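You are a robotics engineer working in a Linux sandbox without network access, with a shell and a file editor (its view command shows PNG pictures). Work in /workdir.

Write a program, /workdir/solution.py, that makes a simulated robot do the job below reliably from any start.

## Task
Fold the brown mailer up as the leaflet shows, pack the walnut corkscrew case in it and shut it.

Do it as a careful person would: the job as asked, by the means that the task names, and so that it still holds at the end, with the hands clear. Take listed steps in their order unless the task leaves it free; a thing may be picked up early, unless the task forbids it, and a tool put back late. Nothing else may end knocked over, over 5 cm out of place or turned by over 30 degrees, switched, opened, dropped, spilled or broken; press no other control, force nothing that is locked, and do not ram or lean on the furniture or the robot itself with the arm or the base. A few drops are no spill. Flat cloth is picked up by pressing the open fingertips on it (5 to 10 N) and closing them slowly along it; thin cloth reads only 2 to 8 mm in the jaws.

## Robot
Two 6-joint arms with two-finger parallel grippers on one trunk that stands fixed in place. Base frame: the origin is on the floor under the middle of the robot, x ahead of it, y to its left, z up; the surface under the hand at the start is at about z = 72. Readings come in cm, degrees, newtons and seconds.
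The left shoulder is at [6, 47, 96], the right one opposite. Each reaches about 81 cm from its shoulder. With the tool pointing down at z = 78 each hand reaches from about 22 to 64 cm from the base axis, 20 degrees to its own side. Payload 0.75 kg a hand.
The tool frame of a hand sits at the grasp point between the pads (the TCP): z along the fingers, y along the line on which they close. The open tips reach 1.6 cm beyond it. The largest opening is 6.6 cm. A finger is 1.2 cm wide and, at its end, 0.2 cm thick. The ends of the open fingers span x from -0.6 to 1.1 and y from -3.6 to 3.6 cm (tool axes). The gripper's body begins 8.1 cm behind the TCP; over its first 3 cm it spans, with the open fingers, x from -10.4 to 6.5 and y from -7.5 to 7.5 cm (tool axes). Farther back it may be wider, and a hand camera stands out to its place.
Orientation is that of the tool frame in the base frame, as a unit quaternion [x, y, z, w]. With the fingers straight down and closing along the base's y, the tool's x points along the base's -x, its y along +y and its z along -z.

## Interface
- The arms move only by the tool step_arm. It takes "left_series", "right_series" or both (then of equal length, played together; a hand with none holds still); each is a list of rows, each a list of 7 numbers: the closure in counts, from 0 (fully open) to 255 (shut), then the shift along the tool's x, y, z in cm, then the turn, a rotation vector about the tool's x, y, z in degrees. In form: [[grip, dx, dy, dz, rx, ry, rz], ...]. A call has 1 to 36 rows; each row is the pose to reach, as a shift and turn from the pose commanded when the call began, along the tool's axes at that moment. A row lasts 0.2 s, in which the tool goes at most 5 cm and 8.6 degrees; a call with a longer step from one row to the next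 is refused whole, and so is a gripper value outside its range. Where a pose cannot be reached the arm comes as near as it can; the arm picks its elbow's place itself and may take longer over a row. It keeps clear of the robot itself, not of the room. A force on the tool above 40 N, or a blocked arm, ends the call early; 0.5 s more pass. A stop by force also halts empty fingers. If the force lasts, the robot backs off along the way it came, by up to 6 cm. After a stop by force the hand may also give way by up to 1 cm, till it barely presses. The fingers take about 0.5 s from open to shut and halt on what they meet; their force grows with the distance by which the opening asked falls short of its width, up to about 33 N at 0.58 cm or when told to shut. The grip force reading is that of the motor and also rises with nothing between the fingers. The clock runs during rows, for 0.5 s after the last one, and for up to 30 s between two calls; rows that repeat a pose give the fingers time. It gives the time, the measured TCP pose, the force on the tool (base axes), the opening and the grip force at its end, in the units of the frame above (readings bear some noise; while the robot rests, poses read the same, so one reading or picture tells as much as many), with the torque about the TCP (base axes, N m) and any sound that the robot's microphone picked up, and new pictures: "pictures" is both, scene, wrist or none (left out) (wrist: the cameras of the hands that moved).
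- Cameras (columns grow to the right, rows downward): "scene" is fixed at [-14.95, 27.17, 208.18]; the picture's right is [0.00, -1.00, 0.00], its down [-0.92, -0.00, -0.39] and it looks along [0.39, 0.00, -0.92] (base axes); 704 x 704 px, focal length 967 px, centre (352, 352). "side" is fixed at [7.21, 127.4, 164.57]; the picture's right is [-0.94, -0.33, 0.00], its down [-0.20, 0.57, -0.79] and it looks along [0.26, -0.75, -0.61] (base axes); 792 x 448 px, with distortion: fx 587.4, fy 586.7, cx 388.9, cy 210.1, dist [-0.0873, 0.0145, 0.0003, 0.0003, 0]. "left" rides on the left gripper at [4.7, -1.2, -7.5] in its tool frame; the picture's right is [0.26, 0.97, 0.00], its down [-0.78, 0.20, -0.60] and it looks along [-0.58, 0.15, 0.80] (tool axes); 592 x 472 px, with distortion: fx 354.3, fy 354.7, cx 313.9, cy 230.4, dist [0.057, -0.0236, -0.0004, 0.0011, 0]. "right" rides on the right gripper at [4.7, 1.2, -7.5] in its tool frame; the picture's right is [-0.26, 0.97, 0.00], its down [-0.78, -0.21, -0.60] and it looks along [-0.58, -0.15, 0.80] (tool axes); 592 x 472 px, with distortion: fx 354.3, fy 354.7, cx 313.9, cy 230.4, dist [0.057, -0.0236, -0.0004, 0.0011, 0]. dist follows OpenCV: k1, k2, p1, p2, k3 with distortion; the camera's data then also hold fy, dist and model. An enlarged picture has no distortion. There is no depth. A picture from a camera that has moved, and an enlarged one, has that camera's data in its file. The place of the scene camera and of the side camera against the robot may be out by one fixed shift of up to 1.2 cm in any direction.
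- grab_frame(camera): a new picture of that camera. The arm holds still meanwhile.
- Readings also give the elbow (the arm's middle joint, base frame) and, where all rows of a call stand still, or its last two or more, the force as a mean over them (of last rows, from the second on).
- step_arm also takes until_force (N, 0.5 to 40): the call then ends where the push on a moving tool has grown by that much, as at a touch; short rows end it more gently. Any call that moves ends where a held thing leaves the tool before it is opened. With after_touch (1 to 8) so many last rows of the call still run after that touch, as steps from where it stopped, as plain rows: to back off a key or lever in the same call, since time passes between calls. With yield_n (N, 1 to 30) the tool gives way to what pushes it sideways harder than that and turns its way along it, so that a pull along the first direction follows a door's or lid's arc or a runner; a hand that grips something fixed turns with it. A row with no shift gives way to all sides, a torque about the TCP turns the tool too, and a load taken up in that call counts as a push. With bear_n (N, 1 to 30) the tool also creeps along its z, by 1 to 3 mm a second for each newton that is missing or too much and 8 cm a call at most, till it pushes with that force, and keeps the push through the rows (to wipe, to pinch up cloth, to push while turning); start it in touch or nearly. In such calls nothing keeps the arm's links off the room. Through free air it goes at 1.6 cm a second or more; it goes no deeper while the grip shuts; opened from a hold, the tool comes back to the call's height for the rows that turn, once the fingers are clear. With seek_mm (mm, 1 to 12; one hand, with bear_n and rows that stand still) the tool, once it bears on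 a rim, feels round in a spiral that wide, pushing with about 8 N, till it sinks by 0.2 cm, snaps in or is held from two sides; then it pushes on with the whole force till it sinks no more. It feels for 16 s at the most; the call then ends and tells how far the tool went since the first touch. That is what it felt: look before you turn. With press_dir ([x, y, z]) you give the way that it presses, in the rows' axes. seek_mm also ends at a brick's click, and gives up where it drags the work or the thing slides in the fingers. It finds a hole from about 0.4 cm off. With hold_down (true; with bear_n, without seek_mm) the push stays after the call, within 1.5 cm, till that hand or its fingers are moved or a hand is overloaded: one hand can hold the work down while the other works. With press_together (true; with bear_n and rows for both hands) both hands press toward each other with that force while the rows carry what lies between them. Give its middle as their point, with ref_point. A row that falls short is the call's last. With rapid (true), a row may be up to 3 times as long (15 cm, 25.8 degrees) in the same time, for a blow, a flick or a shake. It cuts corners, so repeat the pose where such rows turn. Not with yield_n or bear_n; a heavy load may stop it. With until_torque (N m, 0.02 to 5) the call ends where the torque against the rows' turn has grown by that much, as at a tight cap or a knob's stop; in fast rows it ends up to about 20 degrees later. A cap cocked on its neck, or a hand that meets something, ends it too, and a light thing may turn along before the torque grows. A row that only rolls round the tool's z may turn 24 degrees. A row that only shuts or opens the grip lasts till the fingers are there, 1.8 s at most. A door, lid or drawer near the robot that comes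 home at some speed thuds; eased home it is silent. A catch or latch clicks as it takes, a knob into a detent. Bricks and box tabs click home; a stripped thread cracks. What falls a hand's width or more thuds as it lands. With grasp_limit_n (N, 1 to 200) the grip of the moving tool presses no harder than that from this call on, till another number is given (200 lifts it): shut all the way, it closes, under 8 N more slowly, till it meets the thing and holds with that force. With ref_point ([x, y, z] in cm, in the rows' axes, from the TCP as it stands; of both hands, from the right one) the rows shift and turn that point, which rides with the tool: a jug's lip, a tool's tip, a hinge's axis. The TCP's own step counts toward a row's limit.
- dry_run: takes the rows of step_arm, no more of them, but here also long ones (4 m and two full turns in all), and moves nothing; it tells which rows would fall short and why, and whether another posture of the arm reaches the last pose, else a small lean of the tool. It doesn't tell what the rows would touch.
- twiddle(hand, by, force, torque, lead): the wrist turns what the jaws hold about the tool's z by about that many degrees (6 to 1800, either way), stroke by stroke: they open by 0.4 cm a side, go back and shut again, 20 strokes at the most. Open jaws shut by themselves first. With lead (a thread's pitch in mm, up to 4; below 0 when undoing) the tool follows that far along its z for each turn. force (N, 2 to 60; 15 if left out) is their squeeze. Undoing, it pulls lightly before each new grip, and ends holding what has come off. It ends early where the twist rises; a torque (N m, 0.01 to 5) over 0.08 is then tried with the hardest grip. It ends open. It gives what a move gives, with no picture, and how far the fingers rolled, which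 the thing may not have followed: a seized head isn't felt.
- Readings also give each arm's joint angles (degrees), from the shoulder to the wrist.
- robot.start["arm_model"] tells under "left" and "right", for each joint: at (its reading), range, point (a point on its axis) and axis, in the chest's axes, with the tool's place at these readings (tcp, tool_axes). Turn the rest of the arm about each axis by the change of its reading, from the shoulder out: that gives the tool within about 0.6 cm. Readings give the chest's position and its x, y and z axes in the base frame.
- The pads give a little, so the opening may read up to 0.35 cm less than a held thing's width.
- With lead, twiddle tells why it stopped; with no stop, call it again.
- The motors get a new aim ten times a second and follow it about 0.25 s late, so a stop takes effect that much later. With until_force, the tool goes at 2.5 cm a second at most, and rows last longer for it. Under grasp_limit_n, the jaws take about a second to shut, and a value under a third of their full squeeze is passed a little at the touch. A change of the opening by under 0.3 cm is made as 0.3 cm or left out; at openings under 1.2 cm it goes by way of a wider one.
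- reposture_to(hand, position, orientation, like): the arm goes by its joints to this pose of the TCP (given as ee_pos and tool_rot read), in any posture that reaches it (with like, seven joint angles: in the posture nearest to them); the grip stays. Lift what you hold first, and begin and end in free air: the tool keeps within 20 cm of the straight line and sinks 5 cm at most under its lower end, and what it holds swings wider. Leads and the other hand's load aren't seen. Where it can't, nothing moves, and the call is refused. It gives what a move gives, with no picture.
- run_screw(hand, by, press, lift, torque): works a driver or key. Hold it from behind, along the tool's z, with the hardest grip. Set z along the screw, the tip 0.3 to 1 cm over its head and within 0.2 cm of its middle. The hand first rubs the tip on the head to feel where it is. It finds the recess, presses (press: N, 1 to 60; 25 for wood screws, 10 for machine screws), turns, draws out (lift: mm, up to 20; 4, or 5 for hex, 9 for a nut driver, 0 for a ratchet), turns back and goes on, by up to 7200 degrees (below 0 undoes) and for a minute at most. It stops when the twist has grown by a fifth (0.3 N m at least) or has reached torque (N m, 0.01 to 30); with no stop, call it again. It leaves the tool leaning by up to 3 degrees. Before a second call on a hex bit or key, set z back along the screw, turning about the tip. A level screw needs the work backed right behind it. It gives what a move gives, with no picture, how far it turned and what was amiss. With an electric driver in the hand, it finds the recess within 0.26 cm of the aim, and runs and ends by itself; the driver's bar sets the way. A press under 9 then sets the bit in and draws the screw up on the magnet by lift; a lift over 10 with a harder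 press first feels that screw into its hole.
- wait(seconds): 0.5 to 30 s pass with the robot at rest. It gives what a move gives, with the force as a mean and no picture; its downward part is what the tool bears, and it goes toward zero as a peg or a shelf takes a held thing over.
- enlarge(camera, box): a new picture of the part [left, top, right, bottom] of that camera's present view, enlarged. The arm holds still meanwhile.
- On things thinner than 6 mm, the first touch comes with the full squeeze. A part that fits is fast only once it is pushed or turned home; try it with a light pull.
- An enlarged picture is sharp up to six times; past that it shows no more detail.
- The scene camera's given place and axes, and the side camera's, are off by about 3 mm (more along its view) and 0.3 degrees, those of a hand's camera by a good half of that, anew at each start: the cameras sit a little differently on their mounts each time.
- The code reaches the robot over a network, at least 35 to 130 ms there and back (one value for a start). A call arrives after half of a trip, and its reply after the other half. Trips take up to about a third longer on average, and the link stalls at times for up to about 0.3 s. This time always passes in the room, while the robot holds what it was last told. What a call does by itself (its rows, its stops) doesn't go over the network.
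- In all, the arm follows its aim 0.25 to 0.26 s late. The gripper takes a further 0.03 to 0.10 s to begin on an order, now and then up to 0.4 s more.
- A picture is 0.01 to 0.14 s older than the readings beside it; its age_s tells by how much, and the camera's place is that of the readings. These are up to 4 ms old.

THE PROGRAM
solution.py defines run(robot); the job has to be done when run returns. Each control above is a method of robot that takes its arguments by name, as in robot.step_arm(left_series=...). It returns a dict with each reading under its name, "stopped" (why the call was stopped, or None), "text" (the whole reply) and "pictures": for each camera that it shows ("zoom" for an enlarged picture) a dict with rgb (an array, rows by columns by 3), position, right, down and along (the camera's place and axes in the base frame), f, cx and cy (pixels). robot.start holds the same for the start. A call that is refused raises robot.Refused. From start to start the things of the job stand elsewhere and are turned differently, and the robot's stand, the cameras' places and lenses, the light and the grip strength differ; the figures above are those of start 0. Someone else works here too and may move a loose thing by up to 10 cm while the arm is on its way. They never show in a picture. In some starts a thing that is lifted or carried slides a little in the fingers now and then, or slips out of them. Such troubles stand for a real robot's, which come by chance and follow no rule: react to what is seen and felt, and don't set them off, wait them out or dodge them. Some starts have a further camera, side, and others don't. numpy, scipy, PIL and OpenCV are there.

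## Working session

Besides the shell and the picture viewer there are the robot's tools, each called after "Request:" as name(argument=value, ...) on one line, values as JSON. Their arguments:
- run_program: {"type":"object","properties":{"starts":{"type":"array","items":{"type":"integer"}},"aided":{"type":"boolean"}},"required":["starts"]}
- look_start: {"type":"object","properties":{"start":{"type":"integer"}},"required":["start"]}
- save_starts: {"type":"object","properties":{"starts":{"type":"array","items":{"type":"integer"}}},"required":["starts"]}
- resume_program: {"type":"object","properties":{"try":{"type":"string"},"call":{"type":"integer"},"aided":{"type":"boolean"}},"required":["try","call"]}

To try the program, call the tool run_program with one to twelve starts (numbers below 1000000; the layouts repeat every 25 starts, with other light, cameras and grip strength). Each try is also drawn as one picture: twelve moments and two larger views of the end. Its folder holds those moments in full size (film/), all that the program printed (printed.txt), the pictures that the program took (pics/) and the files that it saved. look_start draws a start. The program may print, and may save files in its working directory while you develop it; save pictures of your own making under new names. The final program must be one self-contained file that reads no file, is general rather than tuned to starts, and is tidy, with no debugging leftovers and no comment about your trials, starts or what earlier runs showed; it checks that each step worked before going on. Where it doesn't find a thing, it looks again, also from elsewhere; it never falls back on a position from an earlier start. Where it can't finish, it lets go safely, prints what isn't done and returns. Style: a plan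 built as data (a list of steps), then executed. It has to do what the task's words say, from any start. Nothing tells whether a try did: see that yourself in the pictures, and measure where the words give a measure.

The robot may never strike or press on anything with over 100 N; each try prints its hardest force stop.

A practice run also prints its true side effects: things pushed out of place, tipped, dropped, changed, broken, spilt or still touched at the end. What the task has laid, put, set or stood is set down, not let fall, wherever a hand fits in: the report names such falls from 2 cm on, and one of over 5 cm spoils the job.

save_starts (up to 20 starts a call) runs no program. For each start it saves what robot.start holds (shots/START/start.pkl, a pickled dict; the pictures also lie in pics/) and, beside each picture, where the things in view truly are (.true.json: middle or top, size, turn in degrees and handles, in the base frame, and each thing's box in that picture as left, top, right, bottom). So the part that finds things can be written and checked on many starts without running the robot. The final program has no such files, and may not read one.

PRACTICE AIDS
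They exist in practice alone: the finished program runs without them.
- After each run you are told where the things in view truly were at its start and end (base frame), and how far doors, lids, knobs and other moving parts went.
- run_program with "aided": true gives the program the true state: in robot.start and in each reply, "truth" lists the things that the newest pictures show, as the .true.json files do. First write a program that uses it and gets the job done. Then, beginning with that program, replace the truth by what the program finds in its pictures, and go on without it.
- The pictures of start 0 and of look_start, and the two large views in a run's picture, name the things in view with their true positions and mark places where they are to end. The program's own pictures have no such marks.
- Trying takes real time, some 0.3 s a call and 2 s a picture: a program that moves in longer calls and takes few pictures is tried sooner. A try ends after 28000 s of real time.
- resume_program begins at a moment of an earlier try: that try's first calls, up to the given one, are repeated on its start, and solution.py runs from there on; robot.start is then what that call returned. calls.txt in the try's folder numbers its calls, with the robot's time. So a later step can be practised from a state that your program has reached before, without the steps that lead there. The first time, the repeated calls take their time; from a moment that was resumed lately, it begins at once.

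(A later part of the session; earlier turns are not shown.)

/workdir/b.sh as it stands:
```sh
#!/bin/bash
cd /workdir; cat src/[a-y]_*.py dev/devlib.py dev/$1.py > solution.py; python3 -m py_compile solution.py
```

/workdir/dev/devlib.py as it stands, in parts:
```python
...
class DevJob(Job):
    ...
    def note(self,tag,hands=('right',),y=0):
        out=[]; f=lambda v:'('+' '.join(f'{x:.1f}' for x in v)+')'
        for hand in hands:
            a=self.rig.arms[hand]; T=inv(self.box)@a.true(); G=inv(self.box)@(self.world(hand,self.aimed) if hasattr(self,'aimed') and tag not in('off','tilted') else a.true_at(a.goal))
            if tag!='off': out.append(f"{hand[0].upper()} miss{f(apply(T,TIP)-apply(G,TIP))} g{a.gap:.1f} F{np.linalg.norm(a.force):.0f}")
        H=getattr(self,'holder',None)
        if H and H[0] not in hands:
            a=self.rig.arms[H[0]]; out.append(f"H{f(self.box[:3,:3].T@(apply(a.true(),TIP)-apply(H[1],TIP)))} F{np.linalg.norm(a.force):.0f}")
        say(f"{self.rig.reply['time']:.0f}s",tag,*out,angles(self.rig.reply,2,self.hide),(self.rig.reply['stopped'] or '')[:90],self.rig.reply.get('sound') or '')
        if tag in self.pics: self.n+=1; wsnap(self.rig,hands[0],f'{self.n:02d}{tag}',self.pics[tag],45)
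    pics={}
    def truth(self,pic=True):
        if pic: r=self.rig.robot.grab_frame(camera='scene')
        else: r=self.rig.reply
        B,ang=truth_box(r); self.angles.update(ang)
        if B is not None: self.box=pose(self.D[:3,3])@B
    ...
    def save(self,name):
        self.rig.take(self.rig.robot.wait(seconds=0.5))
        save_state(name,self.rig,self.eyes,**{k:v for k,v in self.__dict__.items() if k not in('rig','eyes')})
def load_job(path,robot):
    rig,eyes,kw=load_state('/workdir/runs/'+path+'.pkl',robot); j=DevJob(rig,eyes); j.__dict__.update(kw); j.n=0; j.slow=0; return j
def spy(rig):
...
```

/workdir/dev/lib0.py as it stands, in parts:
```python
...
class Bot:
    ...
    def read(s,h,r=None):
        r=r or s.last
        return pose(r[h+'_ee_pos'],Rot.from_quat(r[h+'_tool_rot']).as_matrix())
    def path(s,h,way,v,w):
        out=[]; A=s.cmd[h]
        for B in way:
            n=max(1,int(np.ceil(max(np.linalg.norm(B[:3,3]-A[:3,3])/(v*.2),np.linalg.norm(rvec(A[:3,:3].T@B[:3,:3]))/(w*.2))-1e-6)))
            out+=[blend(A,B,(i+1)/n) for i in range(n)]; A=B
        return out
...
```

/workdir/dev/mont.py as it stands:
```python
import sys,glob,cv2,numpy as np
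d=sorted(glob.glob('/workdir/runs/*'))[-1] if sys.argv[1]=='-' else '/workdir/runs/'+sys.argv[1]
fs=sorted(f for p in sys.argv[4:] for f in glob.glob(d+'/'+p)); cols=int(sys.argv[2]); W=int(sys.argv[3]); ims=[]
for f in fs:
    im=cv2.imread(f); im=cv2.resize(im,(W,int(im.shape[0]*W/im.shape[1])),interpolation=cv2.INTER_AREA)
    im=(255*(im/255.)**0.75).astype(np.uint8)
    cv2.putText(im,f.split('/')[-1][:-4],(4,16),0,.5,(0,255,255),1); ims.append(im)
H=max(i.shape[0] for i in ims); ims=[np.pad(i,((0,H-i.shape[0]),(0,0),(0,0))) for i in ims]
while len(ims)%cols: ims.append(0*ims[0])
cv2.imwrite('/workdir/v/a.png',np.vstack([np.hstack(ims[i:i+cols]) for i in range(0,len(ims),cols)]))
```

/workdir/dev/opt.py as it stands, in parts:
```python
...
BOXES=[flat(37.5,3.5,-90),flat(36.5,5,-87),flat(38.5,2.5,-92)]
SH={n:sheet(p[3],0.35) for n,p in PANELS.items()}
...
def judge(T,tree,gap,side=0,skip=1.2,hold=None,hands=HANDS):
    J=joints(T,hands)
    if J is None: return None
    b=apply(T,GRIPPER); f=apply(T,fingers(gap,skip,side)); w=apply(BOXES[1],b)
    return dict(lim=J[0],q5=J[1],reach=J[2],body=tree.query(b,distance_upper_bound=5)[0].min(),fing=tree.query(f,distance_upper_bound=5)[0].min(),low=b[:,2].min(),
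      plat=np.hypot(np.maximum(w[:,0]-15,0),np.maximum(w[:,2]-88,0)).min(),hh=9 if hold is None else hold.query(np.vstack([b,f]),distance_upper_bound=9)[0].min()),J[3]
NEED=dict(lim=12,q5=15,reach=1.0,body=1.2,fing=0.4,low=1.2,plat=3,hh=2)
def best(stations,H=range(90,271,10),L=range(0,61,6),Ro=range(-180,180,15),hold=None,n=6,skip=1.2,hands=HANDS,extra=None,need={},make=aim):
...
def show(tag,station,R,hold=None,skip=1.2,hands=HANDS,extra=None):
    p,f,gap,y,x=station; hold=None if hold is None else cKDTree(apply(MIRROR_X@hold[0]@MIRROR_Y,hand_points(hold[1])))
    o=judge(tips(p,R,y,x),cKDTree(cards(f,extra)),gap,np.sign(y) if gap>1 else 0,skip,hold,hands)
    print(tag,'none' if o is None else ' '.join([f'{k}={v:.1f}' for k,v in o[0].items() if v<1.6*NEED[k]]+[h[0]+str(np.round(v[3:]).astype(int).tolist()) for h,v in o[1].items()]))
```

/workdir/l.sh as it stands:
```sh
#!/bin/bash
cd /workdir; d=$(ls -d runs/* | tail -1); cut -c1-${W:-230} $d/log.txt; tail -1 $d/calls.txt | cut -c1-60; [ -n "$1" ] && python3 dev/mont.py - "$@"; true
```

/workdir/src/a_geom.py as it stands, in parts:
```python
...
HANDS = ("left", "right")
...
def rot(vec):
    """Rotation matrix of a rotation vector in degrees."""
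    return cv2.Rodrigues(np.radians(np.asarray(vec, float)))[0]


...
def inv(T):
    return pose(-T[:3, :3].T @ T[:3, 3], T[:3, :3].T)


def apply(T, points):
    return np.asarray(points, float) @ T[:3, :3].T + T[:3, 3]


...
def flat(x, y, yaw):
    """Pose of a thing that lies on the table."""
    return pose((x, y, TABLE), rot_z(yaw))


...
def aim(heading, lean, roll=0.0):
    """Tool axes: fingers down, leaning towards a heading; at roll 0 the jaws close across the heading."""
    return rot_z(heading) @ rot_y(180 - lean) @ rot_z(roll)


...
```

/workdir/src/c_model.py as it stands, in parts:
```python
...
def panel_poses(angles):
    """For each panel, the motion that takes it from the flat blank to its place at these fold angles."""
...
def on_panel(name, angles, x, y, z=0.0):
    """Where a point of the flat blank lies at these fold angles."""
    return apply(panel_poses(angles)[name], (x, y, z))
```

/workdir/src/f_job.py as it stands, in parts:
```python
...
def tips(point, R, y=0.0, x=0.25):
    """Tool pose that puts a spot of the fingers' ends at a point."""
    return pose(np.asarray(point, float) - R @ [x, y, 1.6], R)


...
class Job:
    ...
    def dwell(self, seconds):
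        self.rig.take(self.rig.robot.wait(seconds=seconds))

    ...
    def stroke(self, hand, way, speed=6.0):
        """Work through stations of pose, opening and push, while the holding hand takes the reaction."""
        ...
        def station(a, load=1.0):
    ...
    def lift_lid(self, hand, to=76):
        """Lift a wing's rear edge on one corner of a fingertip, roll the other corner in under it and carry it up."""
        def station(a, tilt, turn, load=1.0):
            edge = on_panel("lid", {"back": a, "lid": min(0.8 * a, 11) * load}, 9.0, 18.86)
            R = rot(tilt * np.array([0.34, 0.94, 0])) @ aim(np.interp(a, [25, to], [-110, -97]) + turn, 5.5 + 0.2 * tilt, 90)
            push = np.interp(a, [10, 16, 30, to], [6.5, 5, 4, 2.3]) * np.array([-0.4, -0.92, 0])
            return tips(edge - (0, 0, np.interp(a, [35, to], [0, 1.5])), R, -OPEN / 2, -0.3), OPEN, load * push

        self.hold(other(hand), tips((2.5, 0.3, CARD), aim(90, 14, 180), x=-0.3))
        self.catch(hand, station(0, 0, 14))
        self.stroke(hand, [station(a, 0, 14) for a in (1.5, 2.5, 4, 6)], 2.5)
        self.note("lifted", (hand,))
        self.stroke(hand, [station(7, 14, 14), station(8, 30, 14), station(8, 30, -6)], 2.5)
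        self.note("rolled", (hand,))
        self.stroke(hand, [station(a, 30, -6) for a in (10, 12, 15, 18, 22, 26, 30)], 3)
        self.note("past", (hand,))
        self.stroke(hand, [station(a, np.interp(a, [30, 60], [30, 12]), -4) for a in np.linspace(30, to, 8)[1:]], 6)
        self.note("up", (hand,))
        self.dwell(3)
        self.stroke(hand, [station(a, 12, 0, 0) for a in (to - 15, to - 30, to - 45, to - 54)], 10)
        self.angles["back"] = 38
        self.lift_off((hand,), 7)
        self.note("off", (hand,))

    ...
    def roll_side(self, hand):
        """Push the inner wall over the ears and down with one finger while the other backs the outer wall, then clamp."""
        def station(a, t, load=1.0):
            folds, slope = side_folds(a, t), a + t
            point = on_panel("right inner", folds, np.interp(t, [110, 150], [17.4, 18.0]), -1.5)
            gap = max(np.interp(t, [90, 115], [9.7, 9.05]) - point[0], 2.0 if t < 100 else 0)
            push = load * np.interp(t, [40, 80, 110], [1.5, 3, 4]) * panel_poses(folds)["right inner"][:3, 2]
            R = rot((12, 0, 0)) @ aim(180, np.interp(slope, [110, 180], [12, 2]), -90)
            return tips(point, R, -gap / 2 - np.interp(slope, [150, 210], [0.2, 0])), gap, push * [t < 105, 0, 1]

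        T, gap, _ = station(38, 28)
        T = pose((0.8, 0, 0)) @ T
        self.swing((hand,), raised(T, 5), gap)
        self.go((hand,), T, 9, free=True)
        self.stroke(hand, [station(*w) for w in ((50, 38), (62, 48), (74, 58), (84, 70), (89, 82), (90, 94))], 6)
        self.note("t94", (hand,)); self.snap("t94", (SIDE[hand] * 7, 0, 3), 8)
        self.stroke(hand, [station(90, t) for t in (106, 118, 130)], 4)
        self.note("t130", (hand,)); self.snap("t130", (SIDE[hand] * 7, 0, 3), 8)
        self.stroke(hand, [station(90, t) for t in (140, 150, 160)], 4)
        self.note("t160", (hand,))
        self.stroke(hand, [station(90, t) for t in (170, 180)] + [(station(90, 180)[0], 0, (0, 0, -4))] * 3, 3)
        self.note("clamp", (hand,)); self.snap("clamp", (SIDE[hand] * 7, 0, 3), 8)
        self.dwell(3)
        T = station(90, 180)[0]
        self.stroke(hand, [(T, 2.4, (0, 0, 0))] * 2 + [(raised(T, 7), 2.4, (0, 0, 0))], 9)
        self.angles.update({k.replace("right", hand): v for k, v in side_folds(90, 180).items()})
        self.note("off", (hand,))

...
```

Request:
resume_program(try="048_start2", call=107, aided=true)

```text
start 2: the program ran to its end; ended at 376 s after 68 calls; force stops 0; side effects: mailer front is still touched; picture: runs/050_start2/film.png
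truly, at the start (base frame, cm): brown mailer middle [29.2, 1.5, 72.1], turned -78.0 degrees; walnut corkscrew case middle [58.2, -10.7, 73.4], turned 57.0 degrees; brown mailer inside top [29.6, 1.6, 72.3], turned -78.0 degrees; brown mailer right inner wall middle [32.7, -14.8, 72.1], turned to 0.0 degrees (shut 90.0, open 0.0); brown mailer right wall top middle [32.1, -12.2, 72.1], turned to 0.0 degrees (shut 90.0, open 0.0); brown mailer left lid wing middle [42.0, 13.9, 72.1], turned to 0.0 degrees (shut 90.0, open 0.0); brown mailer left back ear middle [34.2, 13.5, 72.1], turned to 0.0 degrees (shut 90.0, open 0.0); brown mailer right outer wall middle [31.6, -9.5, 72.1], turned to -0.0 degrees (shut 90.0, open 0.0); brown mailer right back ear middle [38.7, -7.4, 72.1], turned to 0.0 degrees (shut 90.0, open 0.0); brown mailer lid middle [43.8, 4.6, 72.1], turned to -0.0 degrees (shut 90.0, open 0.0); brown mailer back wall middle [36.6, 3.1, 72.1], turned to -0.0 degrees (shut 90.0, open 0.0); brown mailer tuck flap middle [50.7, 6.1, 72.1], turned to 0.0 degrees (shut 90.0, open 0.0); brown mailer left outer wall middle [26.9, 12.5, 72.1], turned to -0.0 degrees (shut 90.0, open 0.0); brown mailer right front ear middle [24.2, -10.5, 72.1], turned to -0.0 degrees (shut 90.0, open 0.0); brown mailer right lid wing middle [45.9, -4.5, 72.1], turned to 0.0 degrees (shut 90.0, open 0.0); brown mailer left wall top middle [26.3, 15.2, 72.1], turned to -0.0 degrees (shut 90.0, open 0.0)
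truly, at the end (base frame, cm): brown mailer middle [37.3, 4.6, 72.2], turned -90.0 degrees; walnut corkscrew case middle [58.2, -10.7, 73.4], turned 57.0 degrees; brown mailer inside top [37.7, 4.6, 72.3], turned -90.0 degrees; brown mailer left front ear middle [34.4, 13.0, 74.4], turned to 94.6 degrees (shut 90.0, open 0.0); brown mailer right inner wall middle [37.3, -5.0, 77.8], turned to 42.3 degrees (shut 90.0, open 0.0); brown mailer front wall middle [32.1, 4.7, 74.5], turned to 89.7 degrees (shut 90.0, open 0.0); brown mailer right wall top middle [37.3, -7.1, 76.3], turned to 53.7 degrees (shut 90.0, open 0.0); brown mailer right lid wing middle [42.5, -4.8, 82.0], turned to 0.4 degrees (shut 90.0, open 0.0); brown mailer right front ear middle [34.3, -3.9, 74.4], turned to 89.1 degrees (shut 90.0, open 0.0); brown mailer right outer wall middle [37.3, -5.7, 74.1], turned to 51.9 degrees (shut 90.0, open 0.0); brown mailer left outer wall middle [37.3, 15.9, 72.2], turned to 1.1 degrees (shut 90.0, open 0.0); brown mailer left back ear middle [40.4, 13.2, 74.6], turned to 88.0 degrees (shut 90.0, open 0.0); brown mailer left wall top middle [37.3, 18.6, 72.2], turned to 0.6 degrees (shut 90.0, open 0.0); brown mailer lid middle [42.5, 4.6, 81.9], turned to 8.5 degrees (shut 90.0, open 0.0); brown mailer back wall middle [42.6, 4.6, 74.6], turned to 85.4 degrees (shut 90.0, open 0.0); brown mailer left lid wing middle [42.5, 14.0, 82.0], turned to 0.1 degrees (shut 90.0, open 0.0)
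truly, parts that move: brown mailer right inner wall turns from 90 (shut) to 0 (open) degrees: 0 at the start, 0 to 76.5 on the way, 42.3 at the end; brown mailer right wall top turns from 90 (shut) to 0 (open) degrees: 0 at the start, -0.4 to 98.6 on the way, 53.7 at the end; brown mailer left lid wing turns from 90 (shut) to 0 (open) degrees: 0 at the start, 0 to 0.1 on the way, 0.1 at the end; brown mailer left back ear turns from 90 (shut) to 0 (open) degrees: 0 at the start, -9.7 to 149.6 on the way, 88 at the end; brown mailer right outer wall turns from 90 (shut) to 0 (open) degrees: -0 at the start, -0 to 90.8 on the way, 51.9 at the end; brown mailer right back ear turns from 90 (shut) to 0 (open) degrees: 0 at the start, -9.7 to 154.5 on the way, 88.5 at the end; brown mailer lid turns from 90 (shut) to 0 (open) degrees: -0 at the start, -0 to 9.2 on the way, 8.5 at the end; brown mailer back wall turns from 90 (shut) to 0 (open) degrees: -0 at the start, -0 to 92.7 on the way, 85.4 at the end
```

```bash
cd /workdir && ./l.sh 3 500 '0*.png' | tail -n +8
```

```text
292s over R miss(0.4 0.3 -0.1) g0.0 F12 H(0.1 0.1 0.1) F15 B=75 F=88 lbe=88 lfe=95 lid=9 rbe=152 rfe=-16 @37.3,4.0 -90 t0  
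302s off H(0.0 0.0 0.1) F17 B=75 F=88 lbe=88 lfe=95 rbe=91 rfe=-16 @37.2,4.1 -90 t0  
312s over R miss(-0.1 -0.7 -0.2) g3.7 F12 H(0.0 0.1 0.1) F19 B=75 F=89 lbe=88 lfe=95 rbe=91 rfe=163 @37.2,4.1 -90 t0  
322s off H(0.0 0.1 0.1) F17 B=75 F=89 lbe=88 lfe=95 rbe=91 rfe=97 @37.2,4.1 -90 t0  
329s nudged R miss(-0.0 0.2 0.1) g0.0 F16 H(0.0 0.1 0.1) F18 B=93 F=89 lbe=88 lfe=95 lid=9 rbe=91 rfe=97 @37.2,4.1 -90 t0  
331s off H(0.0 0.1 0.1) F17 B=87 F=89 lbe=88 lfe=95 lid=9 rbe=91 rfe=97 @37.2,4.1 -90 t0  
saved s5 t 332.0
337s tilted L miss(-0.3 -0.3 -0.8) g0.2 F7 B=86 F=90 lo=4 rfe=97 @36.8,4.5 -91 t5  
339s under R miss(0.8 0.7 -0.1) g2.0 F13 H(-0.9 -0.0 0.5) F3 B=86 F=90 lo=4 rbe=91 rfe=97 @37.1,4.9 -90 t4  
342s down R miss(0.2 0.6 0.3) g2.0 F9 H(-1.0 0.0 -0.1) F37 B=86 F=93 rbe=91 rfe=97 ri=10 ro=10 rt=10 @37.0,5.2 -90 t0  
345s up R miss(-0.3 -0.6 0.0) g2.0 F11 H(-0.7 0.1 -0.1) F28 B=86 F=91 rbe=91 rfe=97 ri=6 ro=82 rt=12 @37.1,4.9 -90 t0  
346s over R miss(-0.3 -0.3 0.2) g2.0 F14 H(-0.7 0.1 -0.1) F28 B=85 F=91 rbe=95 rfe=97 ri=10 ro=91 rt=58 @37.1,4.9 -90 t0  
354s off H(-0.6 0.1 -0.0) F28 B=85 F=90 ro=50 rt=34 @37.2,4.8 -90 t0  
saved s6 t 355.7
363s t94 R miss(0.2 -0.0 -0.3) g4.4 F14 H(-0.5 0.2 -0.1) F26 B=85 F=90 rbe=91 rfe=97 ri=10 ro=91 rt=90 @37.2,4.7 -90 t0  
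365s t130 R miss(-0.0 0.0 -0.0) g3.5 F6 H(-0.5 0.2 -0.1) F26 B=86 F=90 rbe=92 rfe=97 ri=32 ro=90 rt=98 @37.2,4.7 -90 t0  
366s t160 R miss(-0.1 0.2 0.3) g2.3 F11 H(-0.5 0.2 -0.1) F25 B=86 F=90 rbe=92 rfe=94 ri=57 ro=91 rt=99 @37.3,4.7 -90 t0  
369s clamp R miss(-0.5 0.2 0.5) g1.8 F12 H(-0.5 0.2 -0.1) F25 B=86 F=90 rbe=89 rfe=89 ri=75 ro=89 rt=88 @37.3,4.7 -90 t0  
374s off H(-0.5 0.2 -0.1) F23 B=85 F=90 rbe=88 rfe=89 ri=42 ro=52 rt=54 @37.3,4.7 -90 t0  
saved s7 t 375.7
175 375.7 s wait
```

```bash
cd /workdir && ls runs | tail -2 && ls runs/050_start2 && grep " wait" runs/050_start2/calls.txt | tail -6
```

```text
049_start2
050_start2
01tilted_side.png
02over_side.png
03t94_side.png
04t130_side.png
05clamp_side.png
06end_side.png
calls.txt
film
film.png
log.txt
pics
printed.txt
s5.pkl
s6.pkl
s7.pkl
solution.py
spy.pkl
143 319.1 s wait
149 332.0 s wait
158 351.0 s wait
162 355.7 s wait
172 372.4 s wait
175 375.7 s wait
```

View /workdir/v/a.png

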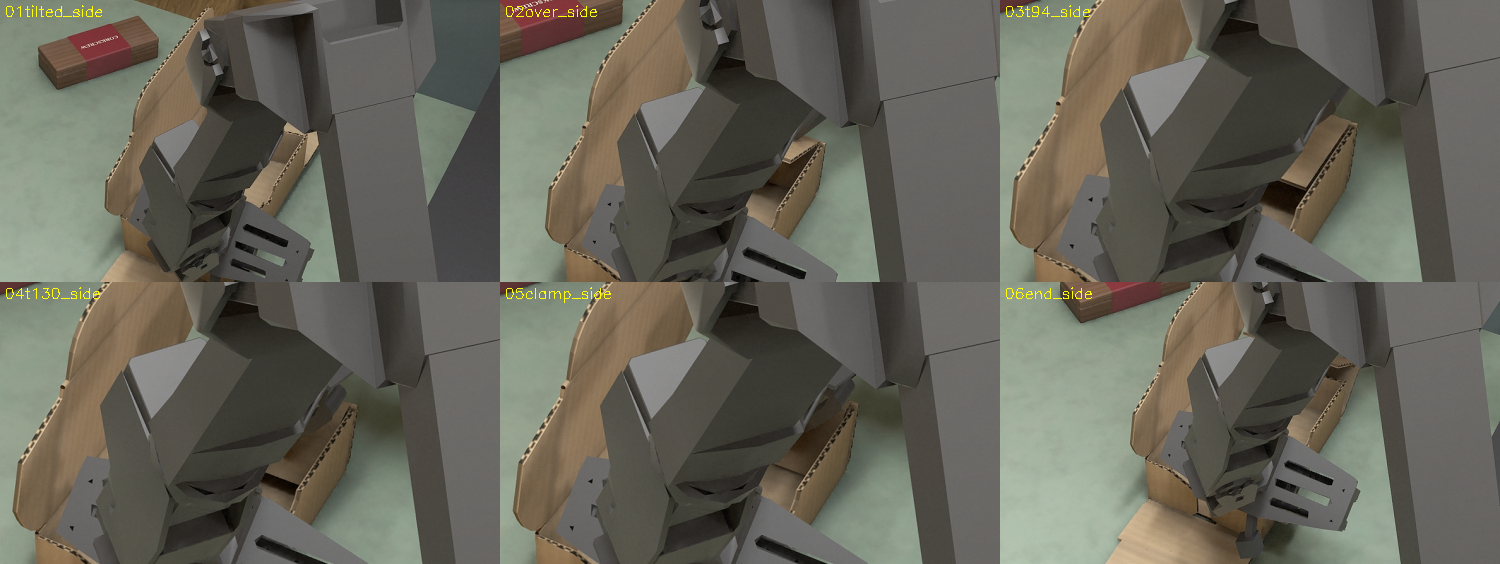

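```bash
cd /workdir && python3 - <<'E'
s=open('src/f_job.py').read()
a=s.index('        self.note("t94", (hand,)); self.snap'); b=s.index('        self.dwell(3)\n        T = station(90, 180)[0]')
s=s[:a]+'''        self.stroke(hand, [station(90, t) for t in (106, 118, 130, 140, 150, 158)], 4)
        self.note("t160", (hand,))

        def clamp(lean, gap, z=1.1):
            return tips((9.0, -1.5, z), rot((12, 0, 0)) @ aim(180, lean, -90), gap / 2), 0, (0, 0, 0)

        self.stroke(hand, [clamp(-3, 2.0)] * 3, 3)
        self.note("clamp", (hand,))
        for lean in (6, 14, 22, 2, 14, 2):
            self.stroke(hand, [clamp(lean, self.rig.arms[hand].gap)], 3)
            self.note("rock", (hand,))
'''+s[b:]
open('src/f_job.py','w').write(s)
E
cat > dev/e24.py <<'E'
def run(robot):
    j=load_job('050_start2/s6',robot); rig=j.rig; spy(rig); j.truth()
    j.pics={'t160':(0,0,1),'clamp':(0,0,1),'rock':(0,0,1)}; j.half=130
    j.roll_side('right'); j.save('s7')
E
sed -i "s/self.pics\[tag\],45)/self.pics[tag],getattr(self,'half',45))/" dev/devlib.py; ./b.sh e24 && python3 dev/fake.py | cut -c1-150
```

```text
t160    r[ 60  46  81 -11  45 -112] hh=1.8 low=3.7 HH=1.6 card=1.7(tuck) fing=0.2(right outer) Hcard=0.1(front)
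clamp   r[ 61  49  76 -13  52 -110] hh=3.4 low=3.7 HH=4.2 card=2.2(lid) fing=0.1(right outer) Hcard=0.1(front)
rock    r[ 58  43  88  -9  37 -114] hh=3.8 low=3.7 HH=5.4 card=2.2(right wing) fing=0.1(right front ear) Hcard=0.1(front)
rock    r[ 56  40  95  -2  25 -122] hh=5.6 low=3.7 card=2.2(right wing) fing=0.1(right front ear) Hcard=0.1(front)
rock    r[ 53  39 101  16  15 -142] low=3.7 q5=14.9 dq=12.3 card=2.1(right wing) fing=0.0(right outer) Hcard=0.1(front)
rock    r[ 59  44  84 -11  43 -112] hh=4.3 low=3.7 q5=21.1 dq=14.5 HH=5.0 card=2.2(right wing) fing=0.1(right front ear) Hcard=0.1(front)
rock    r[ 56  40  95  -2  25 -122] hh=5.2 low=3.7 card=2.2(right wing) fing=0.1(right front ear) Hcard=0.1(front)
rock    r[ 59  44  84 -11  43 -112] hh=4.3 low=3.7 HH=5.0 card=2.2(right wing) fing=0.1(right front ear) Hcard=0.1(front)
off     r[ 59  37  82  -9  52 -115] hh=2.9 low=3.7 HH=4.7 card=2.2(right wing) fing=0.7(right top) Hcard=0.1(front)
```

Request:
resume_program(try="050_start2", call=162, aided=true)

```text
start 2: the program ran to its end; ended at 385 s after 23 calls; force stops 0; side effects: mailer front is still touched; picture: runs/051_start2/film.png
truly, at the start (base frame, cm): brown mailer middle [29.2, 1.5, 72.1], turned -78.0 degrees; walnut corkscrew case middle [58.2, -10.7, 73.4], turned 57.0 degrees; brown mailer inside top [29.6, 1.6, 72.3], turned -78.0 degrees; brown mailer right inner wall middle [32.7, -14.8, 72.1], turned to 0.0 degrees (shut 90.0, open 0.0); brown mailer right wall top middle [32.1, -12.2, 72.1], turned to 0.0 degrees (shut 90.0, open 0.0); brown mailer left lid wing middle [42.0, 13.9, 72.1], turned to 0.0 degrees (shut 90.0, open 0.0); brown mailer left back ear middle [34.2, 13.5, 72.1], turned to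 0.0 degrees (shut 90.0, open 0.0); brown mailer right outer wall middle [31.6, -9.5, 72.1], turned to -0.0 degrees (shut 90.0, open 0.0); brown mailer right back ear middle [38.7, -7.4, 72.1], turned to 0.0 degrees (shut 90.0, open 0.0); brown mailer lid middle [43.8, 4.6, 72.1], turned to -0.0 degrees (shut 90.0, open 0.0); brown mailer back wall middle [36.6, 3.1, 72.1], turned to -0.0 degrees (shut 90.0, open 0.0); brown mailer tuck flap middle [50.7, 6.1, 72.1], turned to 0.0 degrees (shut 90.0, open 0.0); brown mailer left outer wall middle [26.9, 12.5, 72.1], turned to -0.0 degrees (shut 90.0, open 0.0); brown mailer right front ear middle [24.2, -10.5, 72.1], turned to -0.0 degrees (shut 90.0, open 0.0); brown mailer right lid wing middle [45.9, -4.5, 72.1], turned to 0.0 degrees (shut 90.0, open 0.0); brown mailer left wall top middle [26.3, 15.2, 72.1], turned to -0.0 degrees (shut 90.0, open 0.0)
truly, at the end (base frame, cm): brown mailer middle [37.2, 4.4, 72.2], turned -90.0 degrees; walnut corkscrew case middle [58.2, -10.7, 73.4], turned 57.0 degrees; brown mailer inside top [37.6, 4.4, 72.3], turned -90.0 degrees; brown mailer left front ear middle [34.2, 12.7, 74.4], turned to 94.6 degrees (shut 90.0, open 0.0); brown mailer front wall middle [32.0, 4.3, 74.5], turned to 89.7 degrees (shut 90.0, open 0.0); brown mailer right wall top middle [37.3, -4.1, 77.0], turned to 80.5 degrees (shut 90.0, open 0.0); brown mailer right lid wing middle [41.9, -5.0, 82.0], turned to 0.4 degrees (shut 90.0, open 0.0); brown mailer right inner wall middle [37.3, -3.8, 74.7], turned to 98.6 degrees (shut 90.0, open 0.0); brown mailer right outer wall middle [37.3, -4.5, 74.6], turned to 89.5 degrees (shut 90.0, open 0.0); brown mailer left outer wall middle [37.1,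 15.6, 72.2], turned to 1.1 degrees (shut 90.0, open 0.0); brown mailer left back ear middle [40.1, 13.0, 74.5], turned to 88.0 degrees (shut 90.0, open 0.0); brown mailer lid middle [41.9, 4.4, 81.9], turned to 8.5 degrees (shut 90.0, open 0.0); brown mailer left wall top middle [37.1, 18.4, 72.2], turned to 0.6 degrees (shut 90.0, open 0.0); brown mailer back wall middle [42.4, 4.4, 74.6], turned to 88.4 degrees (shut 90.0, open 0.0); brown mailer tuck flap middle [41.0, 4.4, 88.9], turned to 1.0 degrees (shut 90.0, open 0.0); brown mailer left lid wing middle [41.8, 13.8, 82.0], turned to 0.1 degrees (shut 90.0, open 0.0)
truly, parts that move: brown mailer right inner wall turns from 90 (shut) to 0 (open) degrees: 0 at the start, 0 to 110.7 on the way, 98.6 at the end; brown mailer right wall top turns from 90 (shut) to 0 (open) degrees: 0 at the start, -0.4 to 98.5 on the way, 80.5 at the end; brown mailer left lid wing turns from 90 (shut) to 0 (open) degrees: 0 at the start, 0 to 0.1 on the way, 0.1 at the end; brown mailer left back ear turns from 90 (shut) to 0 (open) degrees: 0 at the start, -9.7 to 149.6 on the way, 88 at the end; brown mailer right outer wall turns from 90 (shut) to 0 (open) degrees: -0 at the start, -0 to 90.8 on the way, 89.5 at the end; brown mailer right back ear turns from 90 (shut) to 0 (open) degrees: 0 at the start, -9.7 to 154.5 on the way, 89.4 at the end; brown mailer lid turns from 90 (shut) to 0 (open) degrees: -0 at the start, -0 to 9.2 on the way, 8.5 at the end; brown mailer back wall turns from 90 (shut) to 0 (open) degrees: -0 at the start, -0 to 92.7 on the way, 88.4 at the end
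```

```bash
cd /workdir && ./l.sh 4 400 '0*.png'
```

```text
365s t160 R miss(-0.1 0.2 0.2) g2.4 F8 H(-0.5 0.2 -0.1) F25 B=86 F=90 rbe=92 rfe=94 ri=58 ro=90 rt=98 @37.2,4.7 -90 t0  
367s clamp R miss(-0.0 0.3 0.5) g1.9 F26 H(-0.5 0.2 -0.1) F25 B=86 F=90 rbe=90 rfe=90 ri=80 ro=90 rt=83 @37.3,4.7 -90 t0  
368s rock R miss(0.2 0.9 0.3) g0.9 F18 H(-0.6 0.3 -0.1) F25 B=86 F=90 rbe=90 rfe=90 ri=111 ro=90 rt=70 @37.6,4.9 -88 t0  
370s rock R miss(-0.2 0.5 0.4) g1.4 F20 H(-0.4 0.2 -0.1) F19 B=86 F=90 rbe=89 rfe=89 ri=110 ro=90 rt=64 @37.4,4.6 -89 t1  
372s rock R miss(-0.1 0.5 0.3) g1.8 F20 H(-0.3 0.1 -0.1) F20 B=86 F=90 rbe=89 rfe=89 ri=111 ro=89 rt=56 @37.3,4.5 -89 t1  
374s rock R miss(0.6 0.5 0.2) g0.8 F25 H(-0.3 0.1 -0.1) F21 B=86 F=90 rbe=90 rfe=90 ri=105 ro=90 rt=76 @37.3,4.5 -89 t0  
376s rock R miss(-0.0 0.4 0.1) g1.4 F23 H(-0.2 0.0 -0.0) F17 B=86 F=90 rbe=89 rfe=89 ri=107 ro=90 rt=72 @37.2,4.4 -89 t0  
   TXT heard: click
378s rock R miss(0.5 0.3 0.1) g0.8 F24 H(-0.2 0.0 -0.1) F20 B=88 F=90 rbe=90 rfe=90 ri=99 ro=90 rt=81 @37.1,4.3 -90 t0  
383s off H(-0.2 0.0 -0.1) F19 B=88 F=90 rbe=89 rfe=89 ri=99 ro=90 rt=80 @37.2,4.4 -89 t0  
saved s7 t 384.5
185 384.5 s wait
```

View /workdir/v/a.png

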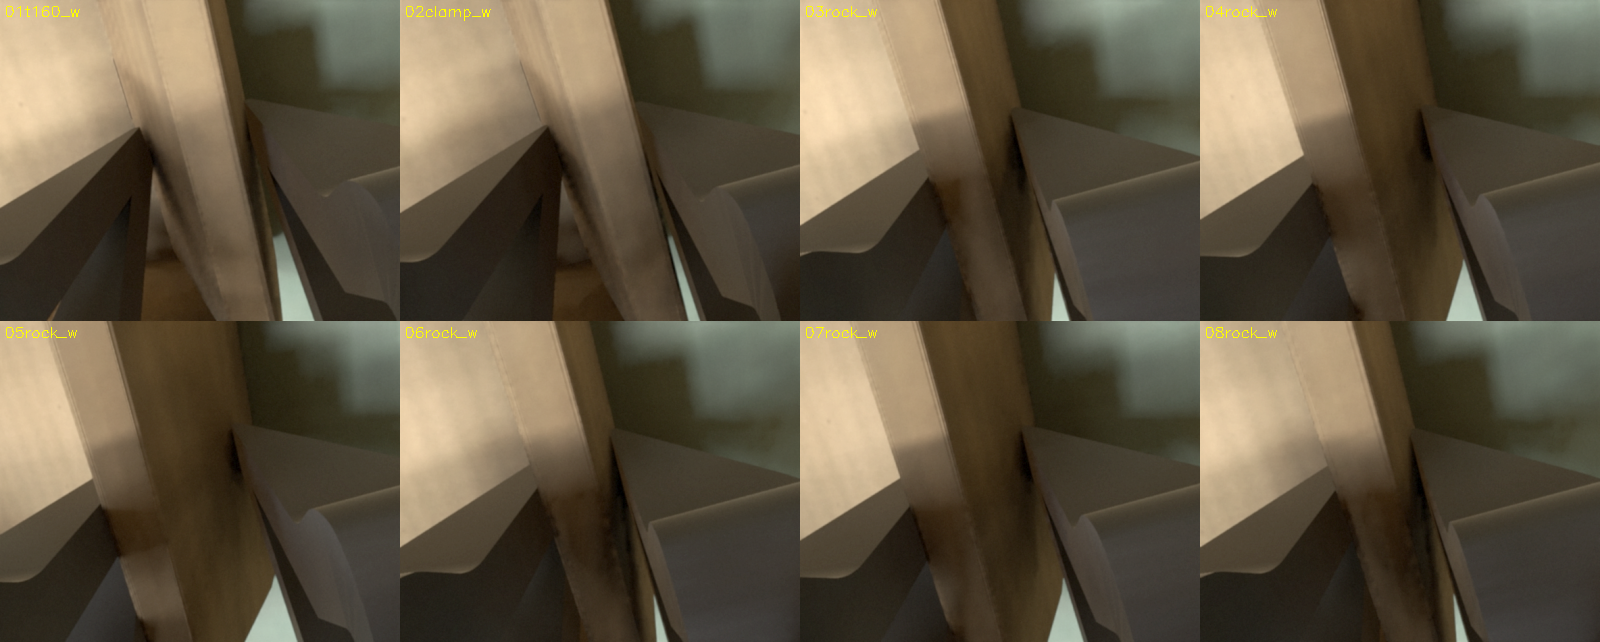

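```bash
cd /workdir && ls runs | tail -1 && grep " wait" runs/051_start2/calls.txt | tail -2; python3 -c "
import json;print([k for k in json.load(open('start0/pics/000_scene.json'))])"
```

```text
051_start2
183 381.3 s wait
185 384.5 s wait
['position', 'right', 'down', 'along', 'f', 'cx', 'cy', 'age_s']
```

```bash
cd /workdir && cat > /tmp/o3.py <<'E'
import sys; sys.path.insert(0,'/workdir/dev')
from opt import *
F={'front':90,'back':89,**{f'{h} {w} ear':90 for h in HANDS for w in ('front','back')},**{f'{h} {w}':90 for h in HANDS for w in ('outer','top','inner')}}
P0=panel_poses({'back':90})['tuck']
def grip(lean,roll,lid,tuck,x=3):
    T=tips(on_panel('tuck',{'back':90},x,21.4,.15),aim(180,lean,roll))
    return panel_poses({'back':90,'lid':lid,'tuck':tuck})['tuck']@inv(P0)@T
for lean,roll in ((20,0),(35,0),(50,0),(20,180),(35,180),(50,180)):
    out=[]
    for lid,tuck in ((0,0),(-22,0),(-10,55),(-15,105)):
        T=grip(lean,roll,lid,tuck); f={**F,'lid':lid,'tuck':tuck,'left wing':88*(tuck>0),'right wing':88*(tuck>0)}
        PP=panel_poses(f); tree=cKDTree(np.vstack([apply(PP[n],g) for n,g in SH.items() if n!='tuck']))
        o=judge(T,tree,0.3)
        out.append('none' if o is None else ' '.join([f'{k}={v:.1f}' for k,v in o[0].items() if v<1.5*NEED[k]]+[str(np.round(o[1]['left'][3:]).astype(int).tolist())]))
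    print(lean,roll,' | '.join(out))
def wing(W):
    f={**F,'right wing':W}; return (on_panel('right wing',f,10.9,16.7,-0.5),f,0,0,.25)
for lean,roll in ((45,0),(35,180)):
  hold=(grip(lean,roll,0,0),0.3)
  for Ws in ((0,30),(70,100),(130,155)):
    print(lean,roll,Ws); best([wing(W) for W in Ws],range(90,231,10),range(6,43,6),range(-180,180,30),hold,3,need=dict(fing=0.3))
E
python3 /tmp/o3.py
```

```text
20 0 [17, 59, -55] | none | q5=19.7 [-75, 21, 22] | plat=2.6 [-135, 72, 73]
35 0 [38, 47, -75] | none | none | lim=12.7 fing=0.4 [-159, 71, 83]
50 0 [66, 44, -102] | [59, 67, -78] | lim=16.7 q5=19.4 [143, 27, 152] | none
20 180 [17, 59, 124] | none | lim=2.2 q5=19.1 [-76, 21, -157] | plat=2.8 [-135, 72, -107]
35 180 [39, 47, 104] | none | none | lim=11.9 fing=0.4 [-160, 71, -97]
50 180 [67, 44, 76] | [59, 67, 101] | q5=20.0 [143, 28, -27] | none
45 0 (0, 30)
1.80 (210, 42, -150) fing=0.5 l[46, 68, 92] r[46, 67, 101]
1.80 (210, 42, 30) fing=0.5 l[46, 69, -87] r[46, 68, -78]
1.80 (220, 36, -180) fing=0.5 l[37, 74, 63] r[37, 75, 72]
45 0 (70, 100)
1.80 (170, 30, 0) fing=0.5 l[37, 34, -69] r[30, 35, -56]
1.80 (170, 30, 30) fing=0.5 l[37, 34, -40] r[30, 35, -26]
1.80 (170, 30, 60) fing=0.5 l[37, 34, -10] r[30, 35, 4]
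45 0 (130, 155)
1.80 (90, 36, -150) plat=5.8 l[-47, 44, -58] r[-41, 53, -63]
1.80 (90, 36, -120) fing=0.5 l[-47, 44, -28] r[-41, 53, -33]
1.80 (90, 36, 30) l[-47, 44, 121] r[-41, 53, 116]
35 180 (0, 30)
1.80 (210, 42, -150) fing=0.5 l[46, 68, 92] r[46, 67, 101]
1.80 (210, 42, 30) fing=0.5 l[46, 69, -87] r[46, 68, -78]
1.80 (220, 36, -180) fing=0.5 l[37, 74, 63] r[37, 75, 72]
35 180 (70, 100)
1.80 (170, 30, 0) fing=0.5 l[37, 34, -69] r[30, 35, -56]
1.80 (170, 30, 30) fing=0.5 l[37, 34, -40] r[30, 35, -26]
1.80 (170, 30, 60) fing=0.5 l[37, 34, -10] r[30, 35, 4]
35 180 (130, 155)
1.80 (90, 42, -180) plat=5.0 l[-58, 44, -77] r[-51, 52, -84]
1.80 (90, 42, -120) hh=3.8 l[-58, 45, -17] r[-50, 52, -24]
1.80 (90, 42, 0) l[-57, 44, 102] r[-50, 52, 95]
```

```bash
cd /workdir && cat > /tmp/o4.py <<'E'
import sys; sys.path.insert(0,'/workdir/dev')
import opt
from opt import *
opt.BOXES[:]=[flat(38.5,0.5,-90),flat(37.7,1.5,-88),flat(39.3,-0.5,-92)]
F={'front':90,'back':89,**{f'{h} {w} ear':90 for h in HANDS for w in ('front','back')},**{f'{h} {w}':90 for h in HANDS for w in ('outer','top','inner')}}
P0=panel_poses({'back':90})['tuck']
def grip(lean,roll,lid,tuck,x=4):
    T=tips(on_panel('tuck',{'back':90},x,21.2,.15),aim(180,lean,roll))
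    return panel_poses({'back':90,'lid':lid,'tuck':tuck})['tuck']@inv(P0)@T
for lean,roll in ((8,0),(16,0),(8,180),(16,180),(22,180)):
    out=[]
    for lid,tuck in ((0,0),(-22,22),(-5,35),(-10,55),(-14,75),(-18,102)):
        T=grip(lean,roll,lid,tuck); f={**F,'lid':lid,'tuck':tuck,'left wing':88*(tuck>0),'right wing':88*(tuck>0)}
        PP=panel_poses(f); tree=cKDTree(np.vstack([apply(PP[n],g) for n,g in SH.items() if n!='tuck']))
        o=judge(T,tree,0.3)
        out.append('none' if o is None else ' '.join([f'{k}={v:.1f}' for k,v in o[0].items() if v<1.5*NEED[k]]+[str(np.round(o[1]['left'][3:]).astype(int).tolist())]))
    print(lean,roll,' | '.join(out))
def wing(W):
    f={**F,'right wing':W}; return (on_panel('right wing',f,10.9,16.7,-0.5),f,0,0,.25)
for hr in (0,180):
  hold=(grip(16,hr,0,0),0.3)
  for roll in (0,90,180,-90):
    print('holder roll',hr,'worker roll',roll)
    for W,fw,sd in ((0,-12,28),(45,-5,25),(90,8,20),(125,20,12),(155,32,6)):
        show(('  ',W),wing(W),rot((fw,0,0))@aim(180,sd,roll),hold)
E
python3 /tmp/o4.py | cut -c1-260
```

```text
8 0 [6, 77, -45] | none | [-28, 45, -20] | [-57, 39, 6] | [-88, 45, 35] | plat=3.5 [-114, 66, 57]
16 0 [12, 66, -50] | reach=1.4 [13, 71, -51] | [-23, 34, -25] | [-64, 28, 12] | [-102, 38, 47] | plat=3.8 [-125, 63, 65]
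8 180 [6, 76, 135] | none | lim=11.5 [-28, 44, 160] | none | [-89, 45, -144] | plat=3.6 [-114, 66, -122]
16 180 [13, 66, 130] | [13, 70, 128] | lim=15.0 [-24, 33, 155] | lim=2.3 [-65, 27, -168] | [-103, 37, -132] | plat=4.0 [-126, 63, -114]
22 180 [19, 59, 124] | [19, 63, 123] | [-17, 24, 148] | lim=9.1 q5=17.5 [-74, 19, -159] | [-117, 33, -121] | [-136, 61, -108]
holder roll 0 worker roll 0
('  ', 0) fing=0.3 hh=2.1 l[34, 62, -72] r[34, 62, -71]
('  ', 45) fing=0.4 hh=0.9 l[30, 52, -70] r[29, 52, -69]
('  ', 90) fing=0.3 hh=0.4 l[14, 39, -57] r[13, 40, -55]
('  ', 125) fing=0.4 hh=1.2 l[-13, 37, -31] r[-13, 38, -30]
('  ', 155) hh=0.3 l[-37, 40, -8] r[-37, 41, -9]
holder roll 0 worker roll 90
('  ', 0) fing=0.3 l[34, 62, 17] r[34, 62, 19]
('  ', 45) fing=0.4 l[30, 52, 19] r[29, 52, 21]
('  ', 90) fing=0.5 hh=2.9 l[14, 39, 33] r[14, 40, 34]
('  ', 125) fing=0.4 hh=2.2 l[-13, 37, 59] r[-13, 38, 59]
('  ', 155) hh=0.3 l[-37, 40, 81] r[-37, 41, 81]
holder roll 0 worker roll 180
('  ', 0) fing=0.3 l[34, 61, 107] r[34, 62, 108]
('  ', 45) fing=0.4 l[30, 52, 109] r[29, 52, 111]
('  ', 90) fing=0.3 l[15, 38, 122] r[14, 39, 124]
('  ', 125) fing=0.4 hh=2.6 l[-13, 37, 149] r[-13, 38, 150]
('  ', 155) none
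holder roll 0 worker roll -90
('  ', 0) lim=11.8 fing=0.3 l[34, 61, -163] r[34, 62, -161]
('  ', 45) lim=14.3 fing=0.4 l[30, 52, -161] r[29, 52, -159]
('  ', 90) fing=0.5 hh=2.9 l[14, 38, -147] r[14, 39, -145]
('  ', 125) fing=0.4 hh=2.7 l[-13, 37, -120] r[-14, 38, -120]
('  ', 155) hh=3.0 l[-38, 40, -98] r[-37, 41, -98]
holder roll 180 worker roll 0
('  ', 0) fing=0.3 l[34, 62, -72] r[34, 62, -71]
('  ', 45) fing=0.4 l[30, 52, -70] r[29, 52, -69]
('  ', 90) fing=0.3 hh=1.2 l[14, 39, -57] r[13, 40, -55]
('  ', 125) fing=0.4 hh=1.2 l[-13, 37, -31] r[-13, 38, -30]
('  ', 155) hh=0.3 l[-37, 40, -8] r[-37, 41, -9]
holder roll 180 worker roll 90
('  ', 0) fing=0.3 l[34, 62, 17] r[34, 62, 19]
('  ', 45) fing=0.4 l[30, 52, 19] r[29, 52, 21]
('  ', 90) fing=0.5 l[14, 39, 33] r[14, 40, 34]
('  ', 125) fing=0.4 hh=2.2 l[-13, 37, 59] r[-13, 38, 59]
('  ', 155) hh=2.9 l[-37, 40, 81] r[-37, 41, 81]
holder roll 180 worker roll 180
('  ', 0) fing=0.3 l[34, 61, 107] r[34, 62, 108]
('  ', 45) fing=0.4 l[30, 52, 109] r[29, 52, 111]
('  ', 90) fing=0.3 l[15, 38, 122] r[14, 39, 124]
('  ', 125) fing=0.4 l[-13, 37, 149] r[-13, 38, 150]
('  ', 155) none
holder roll 180 worker roll -90
('  ', 0) lim=11.8 fing=0.3 l[34, 61, -163] r[34, 62, -161]
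('  ', 45) lim=14.3 fing=0.4 l[30, 52, -161] r[29, 52, -159]
('  ', 90) fing=0.5 l[14, 38, -147] r[14, 39, -145]
('  ', 125) fing=0.4 hh=2.2 l[-13, 37, -120] r[-14, 38, -120]
('  ', 155) hh=2.9 l[-38, 40, -98] r[-37, 41, -98]
```

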